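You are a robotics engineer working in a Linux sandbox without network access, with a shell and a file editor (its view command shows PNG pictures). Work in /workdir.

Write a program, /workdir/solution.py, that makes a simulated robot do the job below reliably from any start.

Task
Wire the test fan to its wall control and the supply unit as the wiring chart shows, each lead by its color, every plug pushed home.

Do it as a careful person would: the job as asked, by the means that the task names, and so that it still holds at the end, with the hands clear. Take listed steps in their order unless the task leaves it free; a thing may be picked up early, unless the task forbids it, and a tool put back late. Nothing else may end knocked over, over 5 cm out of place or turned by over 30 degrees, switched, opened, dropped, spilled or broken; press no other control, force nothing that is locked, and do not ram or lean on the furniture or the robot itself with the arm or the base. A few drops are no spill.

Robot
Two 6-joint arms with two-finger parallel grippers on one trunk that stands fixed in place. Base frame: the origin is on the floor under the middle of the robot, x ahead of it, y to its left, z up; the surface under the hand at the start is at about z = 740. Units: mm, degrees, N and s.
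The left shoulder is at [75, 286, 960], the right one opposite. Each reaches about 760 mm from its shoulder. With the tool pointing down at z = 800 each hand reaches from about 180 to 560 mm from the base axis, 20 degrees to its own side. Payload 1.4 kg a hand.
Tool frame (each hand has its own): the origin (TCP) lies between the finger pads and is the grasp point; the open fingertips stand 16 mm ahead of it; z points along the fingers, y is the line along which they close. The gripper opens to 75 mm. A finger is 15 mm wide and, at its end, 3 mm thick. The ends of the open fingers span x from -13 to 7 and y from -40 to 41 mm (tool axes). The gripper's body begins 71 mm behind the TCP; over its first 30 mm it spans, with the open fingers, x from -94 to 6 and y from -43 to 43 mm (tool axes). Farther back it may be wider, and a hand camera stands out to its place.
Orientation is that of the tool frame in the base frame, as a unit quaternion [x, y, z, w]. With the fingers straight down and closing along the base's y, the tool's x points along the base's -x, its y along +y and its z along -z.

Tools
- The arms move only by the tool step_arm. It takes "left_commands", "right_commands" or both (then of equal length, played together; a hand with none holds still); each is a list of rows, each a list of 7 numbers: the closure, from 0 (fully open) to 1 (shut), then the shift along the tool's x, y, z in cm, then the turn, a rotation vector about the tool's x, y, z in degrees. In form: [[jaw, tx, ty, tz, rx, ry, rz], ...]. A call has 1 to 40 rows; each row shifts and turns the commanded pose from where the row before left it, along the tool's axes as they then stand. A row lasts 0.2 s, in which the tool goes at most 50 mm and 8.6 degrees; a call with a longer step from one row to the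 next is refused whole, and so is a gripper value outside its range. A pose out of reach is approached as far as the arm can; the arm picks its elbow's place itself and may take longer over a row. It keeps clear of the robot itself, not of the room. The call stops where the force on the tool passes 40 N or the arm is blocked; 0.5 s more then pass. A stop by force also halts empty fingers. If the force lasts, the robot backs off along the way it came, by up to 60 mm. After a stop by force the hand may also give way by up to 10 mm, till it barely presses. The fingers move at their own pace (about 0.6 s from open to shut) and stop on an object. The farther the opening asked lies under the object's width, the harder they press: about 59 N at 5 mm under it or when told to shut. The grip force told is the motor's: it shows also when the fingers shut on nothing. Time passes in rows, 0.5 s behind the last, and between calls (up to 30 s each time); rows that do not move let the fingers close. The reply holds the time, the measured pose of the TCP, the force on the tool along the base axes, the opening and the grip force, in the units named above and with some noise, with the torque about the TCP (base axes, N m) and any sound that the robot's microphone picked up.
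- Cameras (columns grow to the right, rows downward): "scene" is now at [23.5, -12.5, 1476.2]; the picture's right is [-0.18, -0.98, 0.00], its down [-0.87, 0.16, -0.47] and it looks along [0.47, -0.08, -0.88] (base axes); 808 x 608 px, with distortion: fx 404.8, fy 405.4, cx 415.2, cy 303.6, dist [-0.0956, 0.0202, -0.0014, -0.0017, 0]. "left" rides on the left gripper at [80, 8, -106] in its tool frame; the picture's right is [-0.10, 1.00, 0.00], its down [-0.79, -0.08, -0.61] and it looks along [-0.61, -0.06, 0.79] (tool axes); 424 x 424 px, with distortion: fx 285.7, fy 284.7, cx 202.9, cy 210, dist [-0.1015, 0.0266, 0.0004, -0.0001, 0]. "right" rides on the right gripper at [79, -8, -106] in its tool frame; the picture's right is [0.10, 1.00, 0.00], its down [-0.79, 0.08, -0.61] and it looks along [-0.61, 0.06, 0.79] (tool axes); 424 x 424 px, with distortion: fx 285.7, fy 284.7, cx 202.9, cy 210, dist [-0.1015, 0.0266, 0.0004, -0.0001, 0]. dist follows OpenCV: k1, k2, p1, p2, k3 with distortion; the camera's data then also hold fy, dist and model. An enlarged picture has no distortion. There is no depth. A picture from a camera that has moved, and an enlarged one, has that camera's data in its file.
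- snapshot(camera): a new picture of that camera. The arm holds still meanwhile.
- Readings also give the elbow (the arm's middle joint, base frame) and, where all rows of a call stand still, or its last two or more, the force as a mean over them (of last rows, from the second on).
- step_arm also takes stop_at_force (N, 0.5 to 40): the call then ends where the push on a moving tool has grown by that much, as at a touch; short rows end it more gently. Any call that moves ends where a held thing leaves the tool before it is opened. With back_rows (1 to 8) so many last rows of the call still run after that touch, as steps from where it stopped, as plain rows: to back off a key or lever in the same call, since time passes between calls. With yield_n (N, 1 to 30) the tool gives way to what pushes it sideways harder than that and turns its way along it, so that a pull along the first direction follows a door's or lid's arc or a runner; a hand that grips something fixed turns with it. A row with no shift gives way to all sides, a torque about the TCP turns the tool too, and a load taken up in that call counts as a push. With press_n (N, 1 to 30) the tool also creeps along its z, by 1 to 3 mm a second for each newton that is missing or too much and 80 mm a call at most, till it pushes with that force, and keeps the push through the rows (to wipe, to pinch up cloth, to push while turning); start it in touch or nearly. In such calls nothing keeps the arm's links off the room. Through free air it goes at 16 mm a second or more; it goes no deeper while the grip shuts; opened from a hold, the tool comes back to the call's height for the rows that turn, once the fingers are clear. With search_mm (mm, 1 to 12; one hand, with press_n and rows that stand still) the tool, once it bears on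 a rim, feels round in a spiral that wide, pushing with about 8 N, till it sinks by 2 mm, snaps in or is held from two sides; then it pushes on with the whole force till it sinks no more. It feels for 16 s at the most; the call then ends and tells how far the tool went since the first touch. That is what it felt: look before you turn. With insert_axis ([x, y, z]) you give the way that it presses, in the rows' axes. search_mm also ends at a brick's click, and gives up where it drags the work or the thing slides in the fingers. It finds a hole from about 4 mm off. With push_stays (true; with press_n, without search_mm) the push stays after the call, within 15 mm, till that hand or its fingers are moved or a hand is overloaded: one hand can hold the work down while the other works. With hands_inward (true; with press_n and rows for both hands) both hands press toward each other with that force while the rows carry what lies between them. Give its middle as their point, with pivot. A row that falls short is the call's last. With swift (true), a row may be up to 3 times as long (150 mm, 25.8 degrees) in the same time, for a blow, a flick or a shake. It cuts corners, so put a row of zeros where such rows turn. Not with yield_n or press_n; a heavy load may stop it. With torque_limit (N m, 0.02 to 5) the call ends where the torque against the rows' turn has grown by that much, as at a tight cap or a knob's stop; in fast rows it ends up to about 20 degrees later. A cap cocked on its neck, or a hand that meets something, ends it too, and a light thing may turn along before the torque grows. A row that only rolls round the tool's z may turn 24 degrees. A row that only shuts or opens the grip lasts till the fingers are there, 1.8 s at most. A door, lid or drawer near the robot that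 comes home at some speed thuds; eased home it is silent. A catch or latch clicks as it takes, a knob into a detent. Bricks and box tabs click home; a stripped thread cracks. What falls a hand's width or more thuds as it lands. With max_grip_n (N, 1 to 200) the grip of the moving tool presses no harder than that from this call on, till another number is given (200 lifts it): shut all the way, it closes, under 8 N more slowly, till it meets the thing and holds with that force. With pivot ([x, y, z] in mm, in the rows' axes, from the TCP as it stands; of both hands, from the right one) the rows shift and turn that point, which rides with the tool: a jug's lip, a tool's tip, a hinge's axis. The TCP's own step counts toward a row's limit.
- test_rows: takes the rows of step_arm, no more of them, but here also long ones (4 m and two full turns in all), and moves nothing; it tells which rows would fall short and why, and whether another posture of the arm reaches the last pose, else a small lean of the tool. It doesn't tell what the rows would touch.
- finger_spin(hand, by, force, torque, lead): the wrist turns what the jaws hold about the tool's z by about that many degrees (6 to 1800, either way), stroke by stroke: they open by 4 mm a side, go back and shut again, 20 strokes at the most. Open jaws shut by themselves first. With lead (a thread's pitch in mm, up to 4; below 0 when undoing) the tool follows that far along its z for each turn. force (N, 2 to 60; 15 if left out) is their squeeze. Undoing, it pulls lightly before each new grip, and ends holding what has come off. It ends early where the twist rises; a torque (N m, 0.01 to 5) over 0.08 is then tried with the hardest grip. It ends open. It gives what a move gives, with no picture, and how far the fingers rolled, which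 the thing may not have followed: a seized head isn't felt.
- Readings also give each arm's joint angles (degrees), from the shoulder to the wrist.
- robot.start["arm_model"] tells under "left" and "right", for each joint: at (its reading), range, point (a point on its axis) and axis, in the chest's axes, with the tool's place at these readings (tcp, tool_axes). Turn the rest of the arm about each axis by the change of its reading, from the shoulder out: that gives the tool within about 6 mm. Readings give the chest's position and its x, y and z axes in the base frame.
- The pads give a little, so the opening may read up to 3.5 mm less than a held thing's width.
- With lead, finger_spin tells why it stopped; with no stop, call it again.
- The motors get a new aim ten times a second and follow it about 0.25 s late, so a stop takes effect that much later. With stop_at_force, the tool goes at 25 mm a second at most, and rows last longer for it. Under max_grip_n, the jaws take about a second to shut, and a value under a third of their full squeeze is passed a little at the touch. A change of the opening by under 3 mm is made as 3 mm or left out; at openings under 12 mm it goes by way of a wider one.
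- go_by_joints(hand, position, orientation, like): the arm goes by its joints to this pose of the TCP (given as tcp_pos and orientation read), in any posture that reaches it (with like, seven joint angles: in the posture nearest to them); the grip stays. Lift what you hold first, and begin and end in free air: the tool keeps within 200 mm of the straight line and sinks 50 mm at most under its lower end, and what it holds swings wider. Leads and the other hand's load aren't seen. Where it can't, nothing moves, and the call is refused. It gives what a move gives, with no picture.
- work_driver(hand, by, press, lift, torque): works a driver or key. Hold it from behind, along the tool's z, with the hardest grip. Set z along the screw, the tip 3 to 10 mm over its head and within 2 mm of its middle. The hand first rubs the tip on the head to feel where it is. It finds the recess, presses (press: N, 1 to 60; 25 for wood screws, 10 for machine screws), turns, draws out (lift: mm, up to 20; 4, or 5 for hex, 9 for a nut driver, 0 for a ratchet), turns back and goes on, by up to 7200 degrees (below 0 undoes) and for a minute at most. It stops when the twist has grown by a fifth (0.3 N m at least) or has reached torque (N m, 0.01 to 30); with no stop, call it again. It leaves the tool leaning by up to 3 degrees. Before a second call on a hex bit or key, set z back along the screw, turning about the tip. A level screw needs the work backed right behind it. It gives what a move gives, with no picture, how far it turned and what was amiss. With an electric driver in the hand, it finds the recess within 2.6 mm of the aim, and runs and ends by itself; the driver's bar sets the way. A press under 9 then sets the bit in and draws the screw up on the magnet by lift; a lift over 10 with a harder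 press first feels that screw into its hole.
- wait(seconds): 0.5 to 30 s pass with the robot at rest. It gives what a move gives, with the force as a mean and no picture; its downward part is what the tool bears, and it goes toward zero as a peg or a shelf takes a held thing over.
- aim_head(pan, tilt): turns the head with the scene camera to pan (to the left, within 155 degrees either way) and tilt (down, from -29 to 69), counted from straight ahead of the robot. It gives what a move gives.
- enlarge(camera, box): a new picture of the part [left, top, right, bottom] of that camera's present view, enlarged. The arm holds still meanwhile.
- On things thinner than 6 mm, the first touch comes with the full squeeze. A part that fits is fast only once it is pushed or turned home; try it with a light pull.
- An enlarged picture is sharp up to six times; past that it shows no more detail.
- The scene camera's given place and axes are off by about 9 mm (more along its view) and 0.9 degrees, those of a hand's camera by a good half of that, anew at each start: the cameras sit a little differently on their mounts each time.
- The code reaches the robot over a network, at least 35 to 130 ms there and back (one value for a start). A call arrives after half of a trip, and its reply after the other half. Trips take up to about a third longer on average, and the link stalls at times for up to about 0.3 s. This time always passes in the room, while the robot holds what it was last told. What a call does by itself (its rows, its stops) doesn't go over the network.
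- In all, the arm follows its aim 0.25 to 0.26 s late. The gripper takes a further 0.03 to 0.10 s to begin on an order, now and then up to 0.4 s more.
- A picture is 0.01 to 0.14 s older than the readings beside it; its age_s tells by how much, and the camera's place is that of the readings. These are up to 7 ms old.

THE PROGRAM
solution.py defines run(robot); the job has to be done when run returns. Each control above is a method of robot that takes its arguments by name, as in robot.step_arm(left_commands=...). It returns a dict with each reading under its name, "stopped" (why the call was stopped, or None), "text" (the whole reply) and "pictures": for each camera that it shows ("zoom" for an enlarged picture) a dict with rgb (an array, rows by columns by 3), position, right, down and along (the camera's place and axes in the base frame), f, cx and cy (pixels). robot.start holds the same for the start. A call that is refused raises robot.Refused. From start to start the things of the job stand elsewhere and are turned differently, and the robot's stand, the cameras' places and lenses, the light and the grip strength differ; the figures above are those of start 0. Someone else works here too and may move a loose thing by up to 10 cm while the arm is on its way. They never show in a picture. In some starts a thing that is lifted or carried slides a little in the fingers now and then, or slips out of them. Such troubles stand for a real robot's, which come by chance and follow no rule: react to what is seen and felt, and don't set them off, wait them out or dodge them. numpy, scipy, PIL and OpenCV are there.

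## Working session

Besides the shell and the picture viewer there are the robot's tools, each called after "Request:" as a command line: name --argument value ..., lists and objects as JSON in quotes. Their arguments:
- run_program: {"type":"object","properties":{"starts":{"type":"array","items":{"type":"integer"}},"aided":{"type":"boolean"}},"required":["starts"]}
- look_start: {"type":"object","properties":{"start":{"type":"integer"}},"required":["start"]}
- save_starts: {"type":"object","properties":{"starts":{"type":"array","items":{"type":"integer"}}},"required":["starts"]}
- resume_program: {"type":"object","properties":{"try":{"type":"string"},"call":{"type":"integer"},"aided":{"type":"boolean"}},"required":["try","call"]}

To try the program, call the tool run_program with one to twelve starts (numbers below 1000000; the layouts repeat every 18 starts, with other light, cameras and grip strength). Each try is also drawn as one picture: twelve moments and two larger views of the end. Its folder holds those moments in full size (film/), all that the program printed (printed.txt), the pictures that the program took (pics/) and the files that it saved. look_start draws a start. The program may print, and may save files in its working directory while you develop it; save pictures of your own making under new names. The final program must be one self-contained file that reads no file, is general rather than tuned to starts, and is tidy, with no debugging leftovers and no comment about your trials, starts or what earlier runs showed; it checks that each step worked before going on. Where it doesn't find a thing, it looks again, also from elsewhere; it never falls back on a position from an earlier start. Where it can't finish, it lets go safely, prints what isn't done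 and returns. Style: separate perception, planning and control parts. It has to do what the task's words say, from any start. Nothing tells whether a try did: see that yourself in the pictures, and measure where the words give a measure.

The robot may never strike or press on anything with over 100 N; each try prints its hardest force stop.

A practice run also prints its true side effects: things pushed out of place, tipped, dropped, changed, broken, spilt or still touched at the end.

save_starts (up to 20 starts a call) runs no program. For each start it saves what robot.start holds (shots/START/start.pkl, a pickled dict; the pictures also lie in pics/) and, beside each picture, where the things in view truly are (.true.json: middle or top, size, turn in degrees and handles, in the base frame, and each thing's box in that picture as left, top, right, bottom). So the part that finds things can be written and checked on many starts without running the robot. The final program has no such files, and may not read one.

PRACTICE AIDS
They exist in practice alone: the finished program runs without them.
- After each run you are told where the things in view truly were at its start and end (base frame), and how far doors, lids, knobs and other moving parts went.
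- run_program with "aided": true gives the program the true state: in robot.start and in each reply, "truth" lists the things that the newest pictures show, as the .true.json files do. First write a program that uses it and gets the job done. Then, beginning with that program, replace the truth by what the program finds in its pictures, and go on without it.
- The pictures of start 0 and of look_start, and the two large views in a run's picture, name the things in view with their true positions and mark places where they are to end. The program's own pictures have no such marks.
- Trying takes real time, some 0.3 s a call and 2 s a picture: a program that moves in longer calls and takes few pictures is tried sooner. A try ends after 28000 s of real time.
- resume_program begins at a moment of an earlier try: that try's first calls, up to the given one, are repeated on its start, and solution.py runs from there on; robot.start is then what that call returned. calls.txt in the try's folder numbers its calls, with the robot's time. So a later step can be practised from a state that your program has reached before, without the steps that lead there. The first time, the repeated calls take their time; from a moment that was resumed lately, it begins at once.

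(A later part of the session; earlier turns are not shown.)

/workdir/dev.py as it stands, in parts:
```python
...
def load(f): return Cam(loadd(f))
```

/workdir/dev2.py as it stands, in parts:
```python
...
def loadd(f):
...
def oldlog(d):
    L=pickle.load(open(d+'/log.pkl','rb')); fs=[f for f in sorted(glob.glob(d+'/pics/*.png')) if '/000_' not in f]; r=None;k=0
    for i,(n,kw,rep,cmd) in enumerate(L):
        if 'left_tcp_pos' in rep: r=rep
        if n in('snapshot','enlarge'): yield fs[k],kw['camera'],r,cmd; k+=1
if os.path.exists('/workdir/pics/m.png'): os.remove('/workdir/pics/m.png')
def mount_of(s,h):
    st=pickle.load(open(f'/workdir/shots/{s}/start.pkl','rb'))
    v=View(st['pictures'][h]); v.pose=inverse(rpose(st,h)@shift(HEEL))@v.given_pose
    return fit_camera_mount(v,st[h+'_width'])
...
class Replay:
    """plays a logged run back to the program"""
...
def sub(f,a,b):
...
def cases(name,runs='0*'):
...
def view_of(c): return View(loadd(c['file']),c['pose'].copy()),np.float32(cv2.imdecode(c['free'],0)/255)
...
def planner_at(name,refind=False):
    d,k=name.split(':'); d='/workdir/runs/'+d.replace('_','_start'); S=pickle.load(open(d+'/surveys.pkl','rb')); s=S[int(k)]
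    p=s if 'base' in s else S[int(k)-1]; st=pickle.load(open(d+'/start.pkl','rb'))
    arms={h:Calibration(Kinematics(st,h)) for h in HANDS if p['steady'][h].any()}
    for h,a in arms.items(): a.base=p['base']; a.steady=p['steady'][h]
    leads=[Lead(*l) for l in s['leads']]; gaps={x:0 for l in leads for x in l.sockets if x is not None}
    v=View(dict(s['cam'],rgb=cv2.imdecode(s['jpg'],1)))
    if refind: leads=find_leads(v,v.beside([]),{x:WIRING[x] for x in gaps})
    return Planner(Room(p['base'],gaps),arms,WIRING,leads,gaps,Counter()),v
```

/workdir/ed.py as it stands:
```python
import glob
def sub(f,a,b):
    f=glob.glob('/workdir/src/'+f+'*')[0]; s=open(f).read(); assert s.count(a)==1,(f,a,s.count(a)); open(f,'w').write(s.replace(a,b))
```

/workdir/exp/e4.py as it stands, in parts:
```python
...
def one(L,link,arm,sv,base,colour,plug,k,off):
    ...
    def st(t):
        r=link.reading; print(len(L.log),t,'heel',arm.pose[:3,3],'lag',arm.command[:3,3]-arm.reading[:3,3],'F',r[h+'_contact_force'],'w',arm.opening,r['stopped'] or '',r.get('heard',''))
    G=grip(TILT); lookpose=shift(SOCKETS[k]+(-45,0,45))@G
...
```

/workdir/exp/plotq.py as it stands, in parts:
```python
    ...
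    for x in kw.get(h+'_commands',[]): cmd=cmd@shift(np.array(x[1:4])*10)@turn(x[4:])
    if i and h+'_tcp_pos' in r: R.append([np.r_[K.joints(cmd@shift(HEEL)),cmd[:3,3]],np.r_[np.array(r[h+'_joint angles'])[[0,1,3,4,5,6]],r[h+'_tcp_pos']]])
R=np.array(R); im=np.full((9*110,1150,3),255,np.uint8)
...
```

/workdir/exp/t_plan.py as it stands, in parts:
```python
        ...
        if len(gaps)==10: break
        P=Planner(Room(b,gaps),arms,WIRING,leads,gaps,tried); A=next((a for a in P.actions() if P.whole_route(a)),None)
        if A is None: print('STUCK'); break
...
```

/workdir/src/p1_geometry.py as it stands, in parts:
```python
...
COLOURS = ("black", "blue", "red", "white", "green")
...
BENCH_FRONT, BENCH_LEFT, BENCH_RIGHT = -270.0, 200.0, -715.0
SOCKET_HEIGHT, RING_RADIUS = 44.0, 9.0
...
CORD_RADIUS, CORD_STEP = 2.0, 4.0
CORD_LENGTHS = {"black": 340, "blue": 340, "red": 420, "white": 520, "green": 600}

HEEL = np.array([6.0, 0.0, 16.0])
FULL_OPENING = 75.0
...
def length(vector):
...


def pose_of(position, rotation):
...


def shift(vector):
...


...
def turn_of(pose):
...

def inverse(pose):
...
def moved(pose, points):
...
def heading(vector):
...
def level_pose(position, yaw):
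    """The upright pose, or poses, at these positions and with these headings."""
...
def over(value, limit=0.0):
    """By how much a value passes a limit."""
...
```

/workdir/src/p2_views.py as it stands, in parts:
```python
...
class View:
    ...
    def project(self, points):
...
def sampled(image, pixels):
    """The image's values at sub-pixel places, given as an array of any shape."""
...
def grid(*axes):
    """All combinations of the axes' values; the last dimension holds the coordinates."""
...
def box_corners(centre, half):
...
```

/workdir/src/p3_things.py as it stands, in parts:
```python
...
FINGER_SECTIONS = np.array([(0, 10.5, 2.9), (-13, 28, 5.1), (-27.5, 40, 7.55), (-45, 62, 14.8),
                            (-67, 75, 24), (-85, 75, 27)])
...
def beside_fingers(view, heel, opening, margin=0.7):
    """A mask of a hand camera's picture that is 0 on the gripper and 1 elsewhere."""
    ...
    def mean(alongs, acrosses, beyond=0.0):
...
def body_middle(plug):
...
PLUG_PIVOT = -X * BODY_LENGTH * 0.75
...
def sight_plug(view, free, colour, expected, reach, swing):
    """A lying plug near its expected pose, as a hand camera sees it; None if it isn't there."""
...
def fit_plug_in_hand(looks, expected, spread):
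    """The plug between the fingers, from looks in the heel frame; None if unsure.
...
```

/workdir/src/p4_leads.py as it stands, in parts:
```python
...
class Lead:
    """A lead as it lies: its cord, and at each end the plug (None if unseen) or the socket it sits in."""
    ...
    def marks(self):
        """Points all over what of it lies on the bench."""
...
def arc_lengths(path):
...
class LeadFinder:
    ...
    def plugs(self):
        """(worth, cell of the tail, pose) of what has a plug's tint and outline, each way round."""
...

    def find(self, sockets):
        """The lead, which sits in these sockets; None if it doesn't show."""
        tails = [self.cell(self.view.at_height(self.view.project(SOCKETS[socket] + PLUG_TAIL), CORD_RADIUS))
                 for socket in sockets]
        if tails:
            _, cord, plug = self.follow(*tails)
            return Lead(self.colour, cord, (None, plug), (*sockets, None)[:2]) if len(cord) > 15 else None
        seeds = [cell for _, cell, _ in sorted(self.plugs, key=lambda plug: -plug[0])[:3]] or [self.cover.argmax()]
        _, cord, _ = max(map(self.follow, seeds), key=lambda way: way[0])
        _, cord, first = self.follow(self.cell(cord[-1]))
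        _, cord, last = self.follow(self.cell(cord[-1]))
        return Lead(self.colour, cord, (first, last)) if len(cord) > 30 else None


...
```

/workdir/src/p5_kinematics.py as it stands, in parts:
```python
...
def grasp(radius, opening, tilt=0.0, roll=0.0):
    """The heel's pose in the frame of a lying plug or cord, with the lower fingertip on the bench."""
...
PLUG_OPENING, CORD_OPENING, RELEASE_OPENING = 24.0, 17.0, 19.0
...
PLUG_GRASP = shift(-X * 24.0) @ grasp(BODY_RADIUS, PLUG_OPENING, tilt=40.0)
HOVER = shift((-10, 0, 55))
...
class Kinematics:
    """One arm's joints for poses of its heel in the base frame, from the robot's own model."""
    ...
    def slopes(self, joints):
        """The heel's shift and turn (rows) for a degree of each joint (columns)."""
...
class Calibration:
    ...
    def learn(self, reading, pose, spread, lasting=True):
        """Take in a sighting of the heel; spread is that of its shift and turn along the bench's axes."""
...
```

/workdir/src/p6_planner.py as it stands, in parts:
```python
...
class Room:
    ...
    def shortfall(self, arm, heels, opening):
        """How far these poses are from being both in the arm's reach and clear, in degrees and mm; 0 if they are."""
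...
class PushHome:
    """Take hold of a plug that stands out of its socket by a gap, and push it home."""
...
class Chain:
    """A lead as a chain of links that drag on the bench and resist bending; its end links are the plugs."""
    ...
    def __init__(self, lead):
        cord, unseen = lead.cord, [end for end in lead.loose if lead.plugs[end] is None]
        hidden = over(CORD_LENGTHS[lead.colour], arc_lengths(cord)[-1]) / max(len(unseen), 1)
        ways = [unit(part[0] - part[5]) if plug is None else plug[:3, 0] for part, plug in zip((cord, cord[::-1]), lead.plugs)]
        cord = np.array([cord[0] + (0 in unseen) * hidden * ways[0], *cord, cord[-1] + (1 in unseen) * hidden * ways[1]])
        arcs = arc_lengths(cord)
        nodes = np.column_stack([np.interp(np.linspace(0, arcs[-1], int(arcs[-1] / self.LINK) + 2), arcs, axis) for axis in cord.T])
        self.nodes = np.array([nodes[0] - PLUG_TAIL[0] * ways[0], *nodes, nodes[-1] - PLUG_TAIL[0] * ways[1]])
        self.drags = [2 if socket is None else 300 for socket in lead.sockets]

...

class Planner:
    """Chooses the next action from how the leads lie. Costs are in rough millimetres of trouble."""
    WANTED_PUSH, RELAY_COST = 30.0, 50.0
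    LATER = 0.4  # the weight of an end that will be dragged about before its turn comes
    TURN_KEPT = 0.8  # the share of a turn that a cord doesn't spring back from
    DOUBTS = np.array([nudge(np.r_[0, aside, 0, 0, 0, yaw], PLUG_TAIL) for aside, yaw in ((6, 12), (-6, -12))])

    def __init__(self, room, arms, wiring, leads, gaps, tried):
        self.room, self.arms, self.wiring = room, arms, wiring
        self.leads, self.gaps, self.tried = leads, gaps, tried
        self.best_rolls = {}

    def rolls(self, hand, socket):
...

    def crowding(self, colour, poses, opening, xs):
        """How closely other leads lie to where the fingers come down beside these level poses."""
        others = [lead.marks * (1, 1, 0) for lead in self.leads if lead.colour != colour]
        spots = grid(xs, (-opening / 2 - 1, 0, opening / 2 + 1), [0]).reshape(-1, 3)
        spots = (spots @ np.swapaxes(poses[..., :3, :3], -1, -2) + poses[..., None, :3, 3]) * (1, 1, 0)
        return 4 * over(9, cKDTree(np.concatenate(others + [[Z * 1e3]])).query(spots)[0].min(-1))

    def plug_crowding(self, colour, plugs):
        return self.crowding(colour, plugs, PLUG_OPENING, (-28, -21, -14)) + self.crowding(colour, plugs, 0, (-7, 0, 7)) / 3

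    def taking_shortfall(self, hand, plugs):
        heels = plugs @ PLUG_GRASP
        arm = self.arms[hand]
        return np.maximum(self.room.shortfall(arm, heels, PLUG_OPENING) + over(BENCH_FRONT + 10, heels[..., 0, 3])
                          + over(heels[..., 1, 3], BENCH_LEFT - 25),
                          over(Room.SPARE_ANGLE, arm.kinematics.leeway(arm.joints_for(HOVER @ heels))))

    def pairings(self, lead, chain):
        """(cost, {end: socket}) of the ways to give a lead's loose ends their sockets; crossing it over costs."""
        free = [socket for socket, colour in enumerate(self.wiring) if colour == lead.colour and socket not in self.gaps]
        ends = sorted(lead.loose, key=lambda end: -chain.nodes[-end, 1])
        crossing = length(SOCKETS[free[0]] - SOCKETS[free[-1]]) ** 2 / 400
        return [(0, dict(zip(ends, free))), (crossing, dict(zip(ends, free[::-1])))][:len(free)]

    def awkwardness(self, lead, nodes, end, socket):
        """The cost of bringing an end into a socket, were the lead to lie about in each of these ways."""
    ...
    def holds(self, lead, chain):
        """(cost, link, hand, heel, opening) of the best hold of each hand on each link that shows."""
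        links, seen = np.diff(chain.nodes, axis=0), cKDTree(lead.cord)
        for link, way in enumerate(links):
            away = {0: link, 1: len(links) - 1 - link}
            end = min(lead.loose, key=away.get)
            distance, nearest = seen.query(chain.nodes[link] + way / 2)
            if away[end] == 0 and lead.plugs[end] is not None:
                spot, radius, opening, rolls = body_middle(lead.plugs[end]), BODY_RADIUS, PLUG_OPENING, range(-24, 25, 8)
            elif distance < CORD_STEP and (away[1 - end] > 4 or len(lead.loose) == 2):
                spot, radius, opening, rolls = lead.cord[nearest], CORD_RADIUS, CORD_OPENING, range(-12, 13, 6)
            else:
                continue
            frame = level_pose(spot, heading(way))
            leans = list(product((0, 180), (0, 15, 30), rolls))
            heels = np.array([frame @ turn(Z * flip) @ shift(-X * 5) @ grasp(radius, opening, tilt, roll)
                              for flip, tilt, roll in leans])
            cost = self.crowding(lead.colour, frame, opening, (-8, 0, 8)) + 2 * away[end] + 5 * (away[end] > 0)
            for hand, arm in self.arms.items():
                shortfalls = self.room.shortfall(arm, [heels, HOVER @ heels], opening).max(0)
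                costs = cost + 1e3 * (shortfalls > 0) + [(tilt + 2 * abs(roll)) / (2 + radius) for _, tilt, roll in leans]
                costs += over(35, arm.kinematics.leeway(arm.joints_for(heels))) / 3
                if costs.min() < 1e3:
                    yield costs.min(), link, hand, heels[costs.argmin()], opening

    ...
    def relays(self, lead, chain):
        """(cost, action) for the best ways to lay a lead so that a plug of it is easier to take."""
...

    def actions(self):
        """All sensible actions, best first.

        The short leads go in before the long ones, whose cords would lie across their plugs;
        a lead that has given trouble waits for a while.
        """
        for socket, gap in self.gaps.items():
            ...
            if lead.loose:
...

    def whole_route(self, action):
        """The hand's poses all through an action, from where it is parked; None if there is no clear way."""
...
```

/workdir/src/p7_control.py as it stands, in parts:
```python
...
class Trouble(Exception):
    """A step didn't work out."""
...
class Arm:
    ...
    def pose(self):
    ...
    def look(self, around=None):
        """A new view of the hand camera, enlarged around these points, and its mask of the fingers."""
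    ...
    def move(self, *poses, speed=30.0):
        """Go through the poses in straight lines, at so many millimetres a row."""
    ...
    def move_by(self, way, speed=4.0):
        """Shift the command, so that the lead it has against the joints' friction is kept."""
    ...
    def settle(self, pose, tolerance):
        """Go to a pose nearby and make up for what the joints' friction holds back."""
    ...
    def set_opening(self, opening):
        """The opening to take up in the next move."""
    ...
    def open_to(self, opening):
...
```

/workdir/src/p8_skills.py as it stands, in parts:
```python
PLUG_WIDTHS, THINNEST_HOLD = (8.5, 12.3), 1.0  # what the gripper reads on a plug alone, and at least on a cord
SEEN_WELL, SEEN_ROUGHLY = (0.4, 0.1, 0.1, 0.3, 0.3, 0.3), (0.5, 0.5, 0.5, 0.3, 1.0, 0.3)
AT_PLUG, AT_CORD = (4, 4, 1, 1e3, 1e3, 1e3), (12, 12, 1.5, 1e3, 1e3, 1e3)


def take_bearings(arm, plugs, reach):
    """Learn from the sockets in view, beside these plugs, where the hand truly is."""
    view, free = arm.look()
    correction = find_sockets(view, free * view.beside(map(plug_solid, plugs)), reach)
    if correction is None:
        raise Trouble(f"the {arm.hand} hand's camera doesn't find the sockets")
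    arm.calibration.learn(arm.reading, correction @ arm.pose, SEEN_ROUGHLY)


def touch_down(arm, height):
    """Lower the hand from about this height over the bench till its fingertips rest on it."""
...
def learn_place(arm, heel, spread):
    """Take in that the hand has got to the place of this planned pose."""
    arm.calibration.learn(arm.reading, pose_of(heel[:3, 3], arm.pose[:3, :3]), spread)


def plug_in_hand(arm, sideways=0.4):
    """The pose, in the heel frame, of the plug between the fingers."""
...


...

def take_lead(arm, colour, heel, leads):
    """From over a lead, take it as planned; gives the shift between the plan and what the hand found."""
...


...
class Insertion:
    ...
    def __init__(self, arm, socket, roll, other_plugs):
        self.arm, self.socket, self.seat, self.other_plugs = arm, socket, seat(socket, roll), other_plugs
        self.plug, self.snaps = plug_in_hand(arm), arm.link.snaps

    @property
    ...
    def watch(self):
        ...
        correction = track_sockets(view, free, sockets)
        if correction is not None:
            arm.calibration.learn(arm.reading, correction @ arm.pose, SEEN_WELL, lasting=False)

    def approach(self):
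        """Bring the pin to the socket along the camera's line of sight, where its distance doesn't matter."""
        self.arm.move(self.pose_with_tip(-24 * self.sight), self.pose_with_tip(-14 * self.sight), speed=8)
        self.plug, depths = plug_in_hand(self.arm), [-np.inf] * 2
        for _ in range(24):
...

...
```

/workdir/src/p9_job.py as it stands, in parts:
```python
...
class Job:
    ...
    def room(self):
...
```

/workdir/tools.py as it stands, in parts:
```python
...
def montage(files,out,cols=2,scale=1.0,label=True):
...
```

View /workdir/pics/m.png

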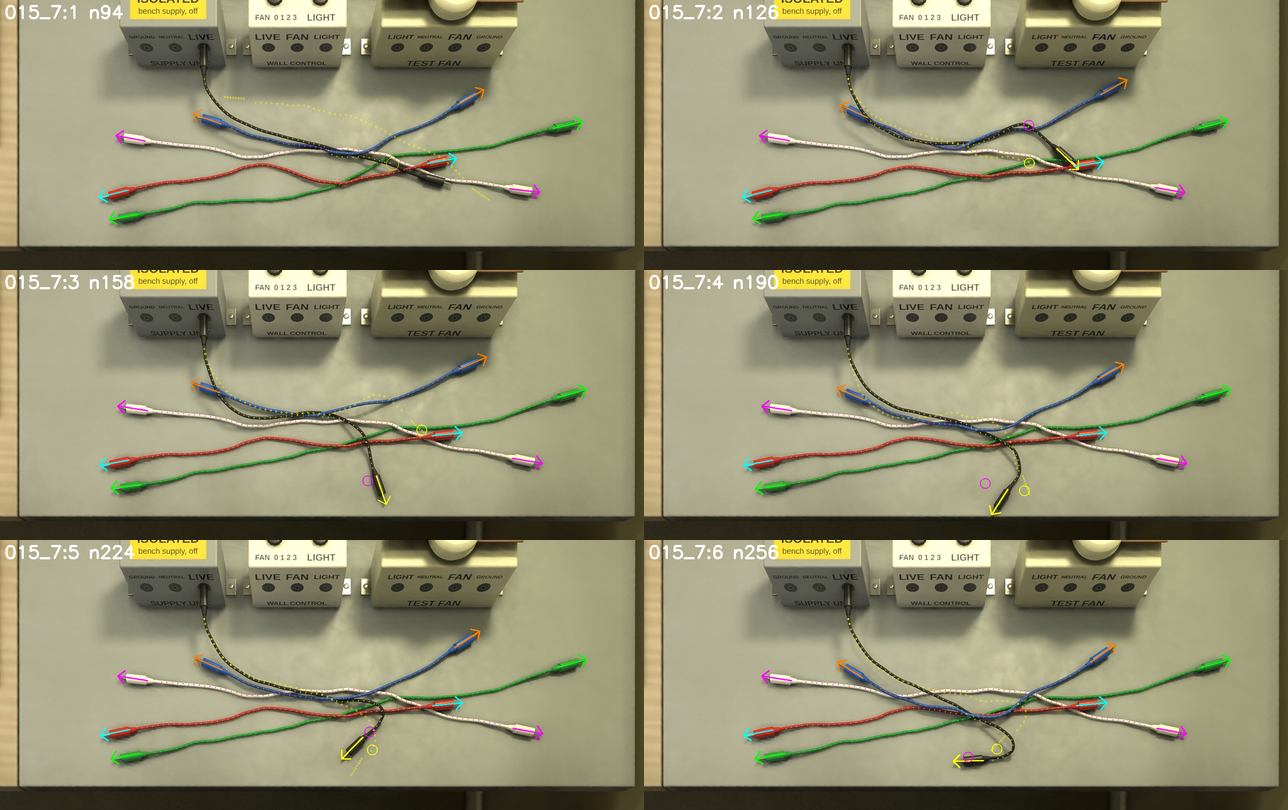

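```bash
cd /workdir && python3 - <<'EOF'
exec(open('/workdir/dev2.py').read())
H=[c for c in pickle.load(open('exp/inhand015.pkl','rb')) if c['args'][1]>1]
S=list(cases('sight_plug','015')); D=[]
for c,c2 in zip(S,S[1:]):
    if c['args'][2]<20 or c2['n']!=c['n']+2: continue
    h=[h for h in H if h['dir']==c['dir'] and 0<h['n']-c['n']<16]
    if not h: continue
    e=c['args'][1]; t=fit_plug_in_hand([view_of(h[0])],h[0]['args'][0],(10,3.5,2,5,2.5))
    p=sight_plug(*view_of(c),*c['args']); q=sight_plug(*view_of(c2),c['args'][0],p,12,8)
    if t is None or q is None: print(c['id'],t is None,q is None); continue
    D.append([np.r_[moved(inverse(e),body_middle(x))+X*15,turn_of(inverse(e)@x)[2]] for x in(p,q,t)])
D=np.array(D); print(len(D)); print(D.mean(0)); print(D.std(0))
for k in(0,1,3):
    A=np.c_[D[:,0,k],D[:,1,k],np.ones(len(D))]; w=np.linalg.lstsq(A,D[:,2,k],rcond=None)[0]; print(k,w,(A@w-D[:,2,k]).std(),[(D[:,i,k]-D[:,2,k]).std().round(1) for i in(0,1)])
EOF
```

```text
015_10:732 False True
015_4:810 True False
76
[[ 3.11 -0.71  0.    0.47]
 [ 5.46 -0.4   0.    0.44]
 [ 0.62 -0.27  1.4   0.43]]
[[3.41 2.16 0.   1.72]
 [5.04 2.34 0.   1.69]
 [2.08 2.14 1.83 1.8 ]]
0 [-0.03  0.22 -0.48] 1.817337936181347 [np.float64(3.1), np.float64(4.4)]
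1 [0.27 0.61 0.17] 0.9027808760323018 [np.float64(1.3), np.float64(1.1)]
3 [ 0.34  0.65 -0.01] 0.7964277094783663 [np.float64(1.0), np.float64(0.9)]
```

```bash
cd /workdir && python3 - <<'EOF'
from ed import sub
# ---- skills
s=open('src/p8_skills.py').read()
i=s.index('def plug_in_hand('); j=s.index('def take_lead(')
s=s[:i]+'''def look_in_hand(arm):
    """A close view, in the heel frame, of what is between the fingers, and its mask of them."""
    view, _ = arm.look(box_corners(body_middle(arm.pose @ inverse(PLUG_GRASP)), (24, 15, 15)))
    view.pose = arm.mount
    return view, beside_fingers(view, np.eye(4), arm.opening, 0.2)


def plug_in_hand(looks, spread):
    plug = fit_plug_in_hand(looks, inverse(PLUG_GRASP), spread)
    if plug is None:
        raise Trouble("no plug shows between the fingers")
    return plug


def off_grasp(plug):
    """How far a plug in the heel frame lies ahead of, left of and above its place in the grasp."""
    return moved(PLUG_GRASP @ plug, PLUG_PIVOT) - PLUG_PIVOT


def take_plug(arm, colour, mapped):
    """From over a lying plug, take it in the grasp for plugging in.

    The hand's camera looks along the plug, so in that direction the map counts unless it is far off.
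    """
    plug = mapped
    for height, reach, swing, far_off in ((55, 34, 24, 13), (24, 16, 8, 25)):
        arm.move(shift(Z * height) @ plug @ PLUG_GRASP, speed=20)
        seen = sight_plug(*arm.look(box_corners(body_middle(plug), (reach + 25, reach + 25, 15))), colour, plug, reach, swing)
        if seen is not None:
            along = (plug - seen)[:3, 3] @ seen[:3, 0]
            plug = seen @ shift(X * along * (abs(along) < far_off))
        elif plug is mapped:
            raise Trouble(f"the {colour} plug isn't where it was seen")
    goal = plug @ PLUG_GRASP
    for tolerance in (2.5, 3.0, 4.0, 5.0):
        arm.settle(shift(Z * 7) @ goal, 1.5)
        touch_down(arm, 7)
        ahead, left, above = off_grasp(plug_in_hand([look_in_hand(arm)], STRADDLED))
        if abs(ahead) < tolerance and above > -2.8:
            break
        goal = pose_of(arm.pose[:3, 3] + plug[:3, :3] @ (0.8 * ahead, left, min(above, 0)), goal[:3, :3])
        arm.move_by(Z * 14, speed=7)
        if above < -2.8:  # a fingertip stands on a cord
            arm.set_opening(RELEASE_OPENING)
    else:
        raise Trouble(f"the fingers don't get down beside the {colour} plug")
    arm.open_to(0)
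    if not PLUG_WIDTHS[0] < arm.opening < PLUG_WIDTHS[1]:
        raise Trouble(f"the fingers didn't close on the {colour} plug alone")
    learn_place(arm, mapped @ PLUG_GRASP, AT_PLUG)


'''+s[j:]
open('src/p8_skills.py','w').write(s)
sub('p8','(8.5, 12.3), 1.0  #','(8.5, 12.3), 0.4  #')
sub('p8','''(12, 12, 1.5, 1e3, 1e3, 1e3)
''','''(12, 12, 1.5, 1e3, 1e3, 1e3)
STRADDLED, GRIPPED = (10, 3.5, 2.5, 5, 2.5), (8, 0.5, 2.5, 6, 1.5)  # how far a plug may be off its place in the hand
''')
sub('p8','''    """Learn from the sockets in view, beside these plugs, where the hand truly is."""''','''    """Learn from the sockets in view, beside these plugs, where the hand truly is; tells whether they showed."""''')
sub('p8','''    if correction is None:
        raise Trouble(f"the {arm.hand} hand's camera doesn't find the sockets")
    arm.calibration.learn(arm.reading, correction @ arm.pose, SEEN_ROUGHLY)
''','''    if correction is not None:
        arm.calibration.learn(arm.reading, correction @ arm.pose, SEEN_ROUGHLY)
    return correction is not None
''')
sub('p8','''    """Take in that the hand has got to the place of this planned pose."""
    arm.calibration.learn(''','''    """Take in that the hand has got to the place of this planned pose, unless the lead has been moved since."""
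    if length((arm.pose - heel)[:3, 3] * (1, 1, 2)) < 16:
        arm.calibration.learn(''')
sub('p8','''        self.plug, self.snaps = plug_in_hand(arm), arm.link.snaps
''','''        self.looks, self.snaps = [], arm.link.snaps
        self.plug = self.find_plug()

    def find_plug(self):
        """The plug's pose in the heel frame; two looks before different backgrounds tell its edges from theirs."""
        self.looks = [*self.looks[-1:], look_in_hand(self.arm)]
        plug = plug_in_hand(self.looks, GRIPPED)
        if off_grasp(plug)[0] < -8.5:
            raise Trouble("the plug has slid too far back in the fingers")
        return plug
''')
sub('p8','self.plug, depths = plug_in_hand(self.arm), [-np.inf] * 2','self.plug, depths = self.find_plug(), [-np.inf] * 2')
# ---- leads
sub('p4','''    def find(self, sockets):''','''    def shows(self, cord):
        return len(cord) > 25 and sampled(self.tint, self.view.project(cord)).mean() > 0.3

    def raised(self, cord, seated_ends):
        """The cord as it truly runs: from a socket it comes down to the bench in a long arch."""
        arcs, eye = arc_lengths(cord), self.view.pose[:3, 3]
        heights = np.interp(np.min([arcs, arcs[-1] - arcs][:seated_ends], 0), *CORD_ARCH)
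        return eye + (cord - eye) * ((eye[2] - heights) / (eye[2] - CORD_RADIUS))[:, None]

    def find(self, sockets):''')
sub('p4','''            return Lead(self.colour, cord, (None, plug), (*sockets, None)[:2]) if len(cord) > 15 else None''','''            lead = Lead(self.colour, self.raised(cord, len(sockets)), (None, plug), (*sockets, None)[:2])
            return lead if self.shows(cord) else None''')
sub('p4','(first, last)) if len(cord) > 30 else None','(first, last)) if self.shows(cord) else None')
sub('p1','''"green": 600}
''','''"green": 600}
CORD_ARCH = (0, 30, 165, 230), (SOCKET_HEIGHT, 39, 9, CORD_RADIUS)  # a cord's heights, so far from a seated plug
''')
# ---- planner
sub('p6','cord, unseen = lead.cord, [','cord, unseen = lead.cord * (1, 1, 0), [')
s=open('src/p6_planner.py').read()
i=s.index('    def crowding('); j=s.index('    def pairings(')
s=s[:i]+'''    def crowding(self, colour, poses, opening, xs):
        """How closely other leads lie to where the fingers come down beside these level poses."""
        others = [lead.marks[lead.marks[:, 2] < self.LYING] * (1, 1, 0) for lead in self.leads if lead.colour != colour]
        spots = grid(xs, (-opening / 2 - 1, 0, opening / 2 + 1), [0]).reshape(-1, 3)
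        spots = (spots @ np.swapaxes(poses[..., :3, :3], -1, -2) + poses[..., None, :3, 3]) * (1, 1, 0)
        return 4 * over(9, cKDTree(np.concatenate(others + [[Z * 1e3]])).query(spots)[0].min(-1))

    def fouling(self, colour, heels, opening):
        """How much the arching cords of other leads are in the fingers' way."""
        arches = [lead.cord[lead.cord[:, 2] > self.LYING][::3] for lead in self.leads if lead.colour != colour]
        x, y, z = np.moveaxis((np.concatenate(arches + [[-Z * 1e3]]) - heels[..., None, :3, 3]) @ heels[..., :3, :3], -1, 0)
        reach, thickness = (np.interp(-z, -FINGER_SECTIONS[:, 0], sizes) for sizes in FINGER_SECTIONS.T[1:])
        gaps = np.maximum(np.maximum(x, -reach - x), np.maximum(z, abs(y) - opening / 2 - thickness))
        return 5 * np.minimum(over(11, gaps.min(-1)), 16)

    def plug_crowding(self, colour, plugs):
        return (self.crowding(colour, plugs, PLUG_OPENING, (-28, -21, -14)) + self.crowding(colour, plugs, 0, (-7, 0, 7)) / 3
                + self.fouling(colour, plugs @ PLUG_GRASP, PLUG_OPENING))

    def taking_shortfall(self, hand, plugs):
        heels = plugs @ PLUG_GRASP
        return (self.room.shortfall(self.arms[hand], [heels, HOVER @ heels], PLUG_OPENING).max(0)
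                + over(BENCH_FRONT + 10, heels[..., 0, 3]) + over(heels[..., 1, 3], BENCH_LEFT - 25))

'''+s[j:]
i=s.index('    def actions('); j=s.index('    def whole_route(')
s=s[:i]+'''    def turn_for(self, lead):
        """When a lead's turn comes.

        One that may slide off the bench is first. The short leads go in before the long ones, whose
        cords would lie across their plugs. A lead that has given trouble waits for a while.
        """
        x, y, _ = Chain(lead).nodes.T
        at_risk = len(lead.loose) == 2 and (x.min() < BENCH_FRONT - 10 or y.min() < BENCH_RIGHT - 10)
        return (-1 if at_risk else COLOURS.index(lead.colour)) + over(self.tried[lead.colour], 5)

    def actions(self):
        """All sensible actions, best first."""
        for socket, gap in self.gaps.items():
            if gap and self.tried[PushHome, socket] < 5:
                yield from cheapest((cost, PushHome(hand, self.wiring[socket], gap, socket, roll))
                                    for hand in self.arms for cost, roll in self.rolls(hand, socket)[:2])
        for lead in sorted((lead for lead in self.leads if lead.loose), key=self.turn_for):
            chain, detour = Chain(lead), self.RELAY_COST + 10 * self.tried[Relay, lead.colour]
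            plug_ins = list(self.plug_ins(lead, chain))
            yield from cheapest(option for option in plug_ins if option[0] <= detour)
            yield from cheapest([option for option in plug_ins if option[0] > detour]
                                + [(cost + detour, relay) for cost, relay in self.relays(lead, chain)])

'''+s[j:]
s=s.replace('''class Planner:''','''def cheapest(options):
    """The actions of (cost, action) pairs, best first."""
    return [action for _, action in sorted(options, key=lambda option: option[0])]


class Planner:''')
open('src/p6_planner.py','w').write(s)
sub('p6','''    WANTED_PUSH, RELAY_COST = 30.0, 50.0
''','''    WANTED_PUSH, RELAY_COST = 30.0, 50.0
    LYING = 13.0  # the height up to which a cord counts as lying on the bench
''')
sub('p6','cKDTree(lead.cord)\n','cKDTree(lead.cord * (1, 1, 0))\n')
sub('p6','''            elif distance < CORD_STEP and (away[1 - end] > 4 or len(lead.loose) == 2):
                spot, radius, opening, rolls = lead.cord[nearest], CORD_RADIUS, CORD_OPENING, range(-12, 13, 6)
''','''            elif distance < CORD_STEP and lead.cord[nearest, 2] < 1.5 * self.LYING:
                spot, radius, opening, rolls = lead.cord[nearest], CORD_RADIUS, CORD_OPENING, range(-12, 13, 6)
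''')
sub('p6','frame = level_pose(spot, heading(way))','frame = level_pose((*spot[:2], radius), heading(way))')
sub('p6','''+ 2 * away[end] + 5 * (away[end] > 0)
''','''+ 2 * away[end] + 5 * (away[end] > 0)
            cost += self.fouling(lead.colour, heels, opening) + 100 * over(BENCH_FRONT + 18, spot[0])
            cost += sum(30 for place in self.misses if length(place - spot) < 30)
''')
sub('p6','''wiring, leads, gaps, tried):''','''wiring, leads, gaps, tried, misses):''')
sub('p6','''self.leads, self.gaps, self.tried = leads, gaps, tried''','''self.leads, self.gaps, self.tried, self.misses = leads, gaps, tried, misses''')
EOF
sed -i 's/gaps,Counter()),v/gaps,Counter(),[]),v/' dev2.py; sed -i 's/leads,gaps,tried)/leads,gaps,tried,[])/' exp/t_plan.py
awk '/^== 945/,/^== 9999/' runs/015_start3/printed.txt | cut -c1-150 | grep -v '^ *$' | tail -42;  awk '/^== 611/,/^== 723/' runs/015_start7/printed.txt | cut -c1-150 | tail -52
```

```text
== 945 t875 PlugIn right green ->0 roll 50 from [-224.   27.] 83
   948 sight (array([ 2.1, 12.7, -4.5]), array([ 1., -0.,  4.]))
   950 sight (array([-1. , -2.6,  4.7]), array([ 1., -0., -1.]))
   956 touch z 5.3 lag -12.1
   957 in hand [-9.7 -1.  -1.5] [-0.   2.6  0.4]
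   967 touch z 5.4 lag -9.7
   968 in hand [-4.1  2.2 -1.2] [-0.   1.7  0.6]
   976 touch z 5.9 lag -6.9
   977 in hand [-4.4  1.4 -1.2] [0.  1.9 0.7]
   width 10.4
   978 learn 4 [-1.2 -0.4 -5.5] [0. 0. 0.]
   981 learn 0.5 [-1.2  0.9  4.9] [ 0.2 -0.2  0.3]
   982 in hand [-3.   0.2 -1.1] [-0.   2.3  0.1]
   984 in hand [-2.5  0.2 -1.1] [0.  2.  0.1]
    985 d -17.1 [3.1 2.5] rear [2.4 5.9] lag 4
    987 d -13.3 [0.5 0.1] rear [0.  2.6] lag 3
    989 d -9.7 [-0.1  0. ] rear [-0.4  1.8] lag 3
    991 d -7.0 [-0.4 -0.5] rear [-0.7  0.7] lag 4
    993 d -4.6 [ 0.7 -0.4] rear [0.4 0.3] lag 4
    995 d -2.3 [ 0.4 -0.4] rear [ 0.2 -0.1] lag 4
    997 d -0.5 [1.2 0.4] rear [1.1 0.2] lag 4
    999 d -0.2 [ 0.4 -0. ] rear [ 0.4 -0.1] lag 6
    1001 d -0.0 [ 0.3 -0.7] rear [ 0.3 -0.7] lag 8
     F [ 4.5 -0.2  0.6] 
    1003 d 3.8 [0.1 3.1] rear [0.2 1.5] lag 33
     F [9. 0. 0.] 
    1005 d 8.2 [-1.8  5.1] rear [-1.6  2.3] lag 66
     F [12.   0.7 -1. ] 
    1007 d 12.2 [-2.4  7. ] rear [-1.8  3.6] lag 82
     F [15.   1.6 -2.9] 
    1009 d 13.6 [-2.3  7.9] rear [-1.6  4.2] lag 96
At socket 1: the right arm didn't get there: stopped in row 2 (right hand): the force on the tool passed its limit at 40 N (the readings are from afte
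    1013 d 6.7 [0.4 1. ] rear [0.7 0.2] lag -0
   LEFT 0 NOT snapped 6.7
Not done: no green plug is home in socket 1 from the left.
Not done: no white plug is home in socket 2 from the left.
    633 d -11.6 [-0.5  0.1] rear [-0.5  2.2] lag 1
    635 d -7.8 [0.  0.2] rear [0.1 1.7] lag 1
    637 d -6.2 [ 0.1 -0.4] rear [0.1 0.8] lag 2
    639 d -3.3 [0.3 1.2] rear [0.3 1.9] lag 1
    641 d -1.2 [-0.3 -0.4] rear [-0.3 -0. ] lag 1
    643 d 1.3 [-0.   0.9] rear [-0.   0.8] lag 1
    645 d 2.7 [ 0.  -1.1] rear [-0.  -1.3] lag 1
    647 d 5.4 [0.1 0.4] rear [ 0.1 -0.3] lag 1
    649 d 7.1 [-0.4 -0.8] rear [-0.5 -1.7] lag 1
    651 d 9.4 [0.3 0.2] rear [ 0.3 -1.1] lag 1
    653 d 10.7 [ 0.3 -0.5] rear [ 0.2 -2. ] lag 2
    655 d 11.5 [ 0.3 -0.4] rear [ 0.1 -2. ] lag 3
    657 d 11.9 [ 0.4 -0.2] rear [-0. -2.] lag 5
    659 d 12.2 [ 0.5 -0.3] rear [-0.3 -1.9] lag 7
     F [9. 0. 0.] 
    661 d 8.2 [0.2 0.5] rear [ 0.  -0.6] lag 36
     F [12.  0.  0.] 
    663 d 8.1 [0.3 0.6] rear [-0.1 -0.2] lag 52
     F [15.  0.  0.] 
    665 d 8.6 [0.3 0.6] rear [-0.2 -0.2] lag 62
     F [18.  0.  0.] 
    667 d 9.1 [0.2 0.7] rear [-0.2 -0.3] lag 72
     F [20.  0.  0.] 
    669 d 9.1 [0.3 0.8] rear [-0.3 -0.2] lag 79
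     F [22.  0.  0.] 
    671 d 9.6 [0.3 0.9] rear [-0.3 -0.2] lag 86
     F [24.  0.  0.] 
    673 d 9.9 [0.3 1. ] rear [-0.2 -0.2] lag 91
     F [26.  0.  0.] 
    675 d 10.3 [0.3 1.2] rear [-0.2  0. ] lag 98
     F [28.  0.  0.] 
    677 d 10.5 [0.3 1.1] rear [-0.3 -0.1] lag 104
At socket 8: the right arm didn't get there: stopped in row 2 (right hand): the force on the tool passed its limit at 40 N (the readings are from afte
    681 d 9.3 [0.4 1.2] rear [-0.8  0.6] lag 0
   LEFT 7 NOT snapped 9.3
-- 692 survey black:207SS blue:363SS red:459SS white:543Sp green:595pp {7: 4.7}
== 693 t621 PushHome left white ->7 roll -30 gap 4.7
   695 learn 0.5 [ 0.2  2.6 -2.9] [ 0.7 -0.2 -0.1]
   698 learn 0.5 [-1.1 -2.   1.6] [-0.2  0.  -0.3]
   width 11.0
   702 in hand [ 4.6 -0.  -0.2] [ 0.  0. -0.]
    703 d 13.2 [0.5 2.2] rear [-0.1 -0.8] lag 5
     F [9. 0. 0.] 
    705 d 13.3 [0.6 2. ] rear [-0.  -1.2] lag 61
     F [12.   0.   0.3] 
    707 d 13.3 [0.7 2.1] rear [ 0.  -0.9] lag 85
     F [15.   0.   0.5] 
    709 d 13.6 [0.7 2.3] rear [ 0.1 -1. ] lag 104
     F [18.  -0.   0.6] SNAP
   LEFT 7 snapped
-- 722 survey black:207SS blue:363SS red:459SS white:539Sp green:595pp {}
== 723 t654 PlugIn right white ->1 roll 10 from [-107.   51.] 84
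```

```bash
cd /workdir && python3 - <<'EOF'
exec(open('/workdir/dev2.py').read())
import re
for d in sorted(glob.glob('runs/015_*')):
    L=pickle.load(open(d+'/log.pkl','rb')); st=pickle.load(open(d+'/start.pkl','rb')); out=[]
    lines=open(d+'/printed.txt').read().split('\n')
    for i,l in enumerate(lines):
        if l.startswith('=='): hand=l.split()[4]; what=' '.join(l.split()[6:9])
        m=re.match(r'    (\d+) d ',l)
        if m: n=int(m.group(1))
        if 'SNAP' in l or (l.startswith('At socket') and 'stopped' in l):
            r=L[n][2]; K=Kinematics(st,hand); q=np.array(L[n-2][2][hand+'_joint angles'])[[0,1,3,4,5,6]]
            J=K.slopes(q); J[:3]=np.degrees(J[:3]); amp=np.abs(np.linalg.inv(J.T)[:3]*[1000,1000,1000,200,200,200]); 
            F=re.findall(r'[\d.]+',l if 'SNAP' in l else lines[i-2])[0]
            out.append('%s%s F%s read %.0f el %.0f amp %.0f%s'%(hand[0],what.replace('->','').replace(' roll ','r'),F,length(np.array((r if 'SNAP' in l else L[n-2][2])[hand+'_contact_force'])),q[2],length(amp.sum(1)),'' if 'SNAP' in l else ' STOP'))
    print(d,' | '.join(out))
R=Replay('runs/015_start3'); ks=np.cumsum([n in('snapshot','enlarge') for n,kw,rep,_ in R.L])
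montage([loadd(R.fs[ks[n-1]-1])['rgb'] for n in(1001,1005,1009,1013)],'pics/m.png',4,0.85)
EOF
```

```text
runs/015_start0 r2r0 F15. read 17 el 81 amp 14 | r3r-30 F28. read 30 el 76 amp 15 | l5r0 F15. read 27 el 55 amp 20 | l6r-30 F15. read 17 el 57 amp 19 | r4r-30 F18. read 29 el 88 amp 14 | r8r-50 F22. read 18 el 127 amp 12 | r1r0 F20. read 26 el 66 amp 17 | r7r-40 F15. read 15 el 124 amp 12 | r9r50 F15. read 18 el 124 amp 12
runs/015_start1 r2r0 F28. read 24 el 69 amp 16 STOP | r3r0 F22. read 22 el 99 amp 13 | l6r-10 F22. read 20 el 52 amp 22 | r5r-30 F22. read 21 el 92 amp 14 | r1r10 F18. read 14 el 69 amp 16
runs/015_start10 r2r20 F20. read 35 el 57 amp 19 | l3r-40 F18. read 21 el 121 amp 11 | l6r-10 F20. read 24 el 63 amp 18 | l5r20 F18. read 21 el 62 amp 18 | r4r40 F18. read 17 el 108 amp 12 | l8r-30 F20. read 15 el 58 amp 19 | r7r-40 F24. read 36 el 98 amp 13
runs/015_start14 r2r20 F18. read 15 el 62 amp 18 | r3r0 F15. read 19 el 69 amp 16 | r5r0 F18. read 21 el 96 amp 13 | l6r0 F20. read 22 el 91 amp 13 | l4r30 F15. read 13 el 101 amp 13 | l1r-50 F24. read 30 el 147 amp 12 | l7r0 F15. read 19 el 78 amp 15 | l9r-10 F15. read 14 el 60 amp 18 | l0r-50 F15. read 15 el 143 amp 12
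runs/015_start16 r2r30 F15. read 31 el 51 amp 22 | r3r10 F22. read 27 el 52 amp 22 | l5r30 F18. read 26 el 63 amp 18 | l6r0 F18. read 18 el 64 amp 17 | r8r-40 F15. read 17 el 92 amp 13 | r4r0 F18. read 21 el 73 amp 15 | r7r-40 F24. read 27 el 85 amp 14 | r9r50 F20. read 16 el 125 amp 10 | l0r-50 F18. read 25 el 117 amp 11
runs/015_start3 r2r20 F24. read 19 el 55 amp 20 | l3r40 F15. read 17 el 86 amp 14 | l6r0 F15. read 13 el 82 amp 14 | l8r-10 F24. read 23 el 66 amp 17 | r4r0 F24. read 23 el 78 amp 15 | r5r-10 F18. read 20 el 84 amp 14 | l7r0 F18. read 15 el 67 amp 17 | r9r50 F12. read 12 el 139 amp 10 | r0r50 F15. read 22 el 59 amp 18 STOP
runs/015_start4 r3r0 F22. read 23 el 106 amp 11 | r2r0 F24. read 25 el 79 amp 14 | r6r-30 F18. read 19 el 127 amp 11 | r5r0 F26. read 30 el 129 amp 11 STOP | r4r0 F20. read 17 el 117 amp 11 | r8r-40 F15. read 15 el 138 amp 12 | r1r0 F15. read 15 el 62 amp 17
runs/015_start7 r2r0 F20. read 26 el 64 amp 17 | r3r-10 F12. read 16 el 84 amp 14 | r6r-40 F15. read 19 el 108 amp 13 | r5r-30 F24. read 31 el 92 amp 14 | r4r-20 F18. read 17 el 84 amp 14 | r8r-50 F18. read 19 el 123 amp 12 | r7r-40 F28. read 31 el 120 amp 12 STOP | l7r-30 F18. read 19 el 64 amp 17 | r1r10 F18. read 21 el 65 amp 17 | r9r50 F15. read 18 el 132 amp 11 | r0r20 F24. read 27 el 64 amp 17
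```

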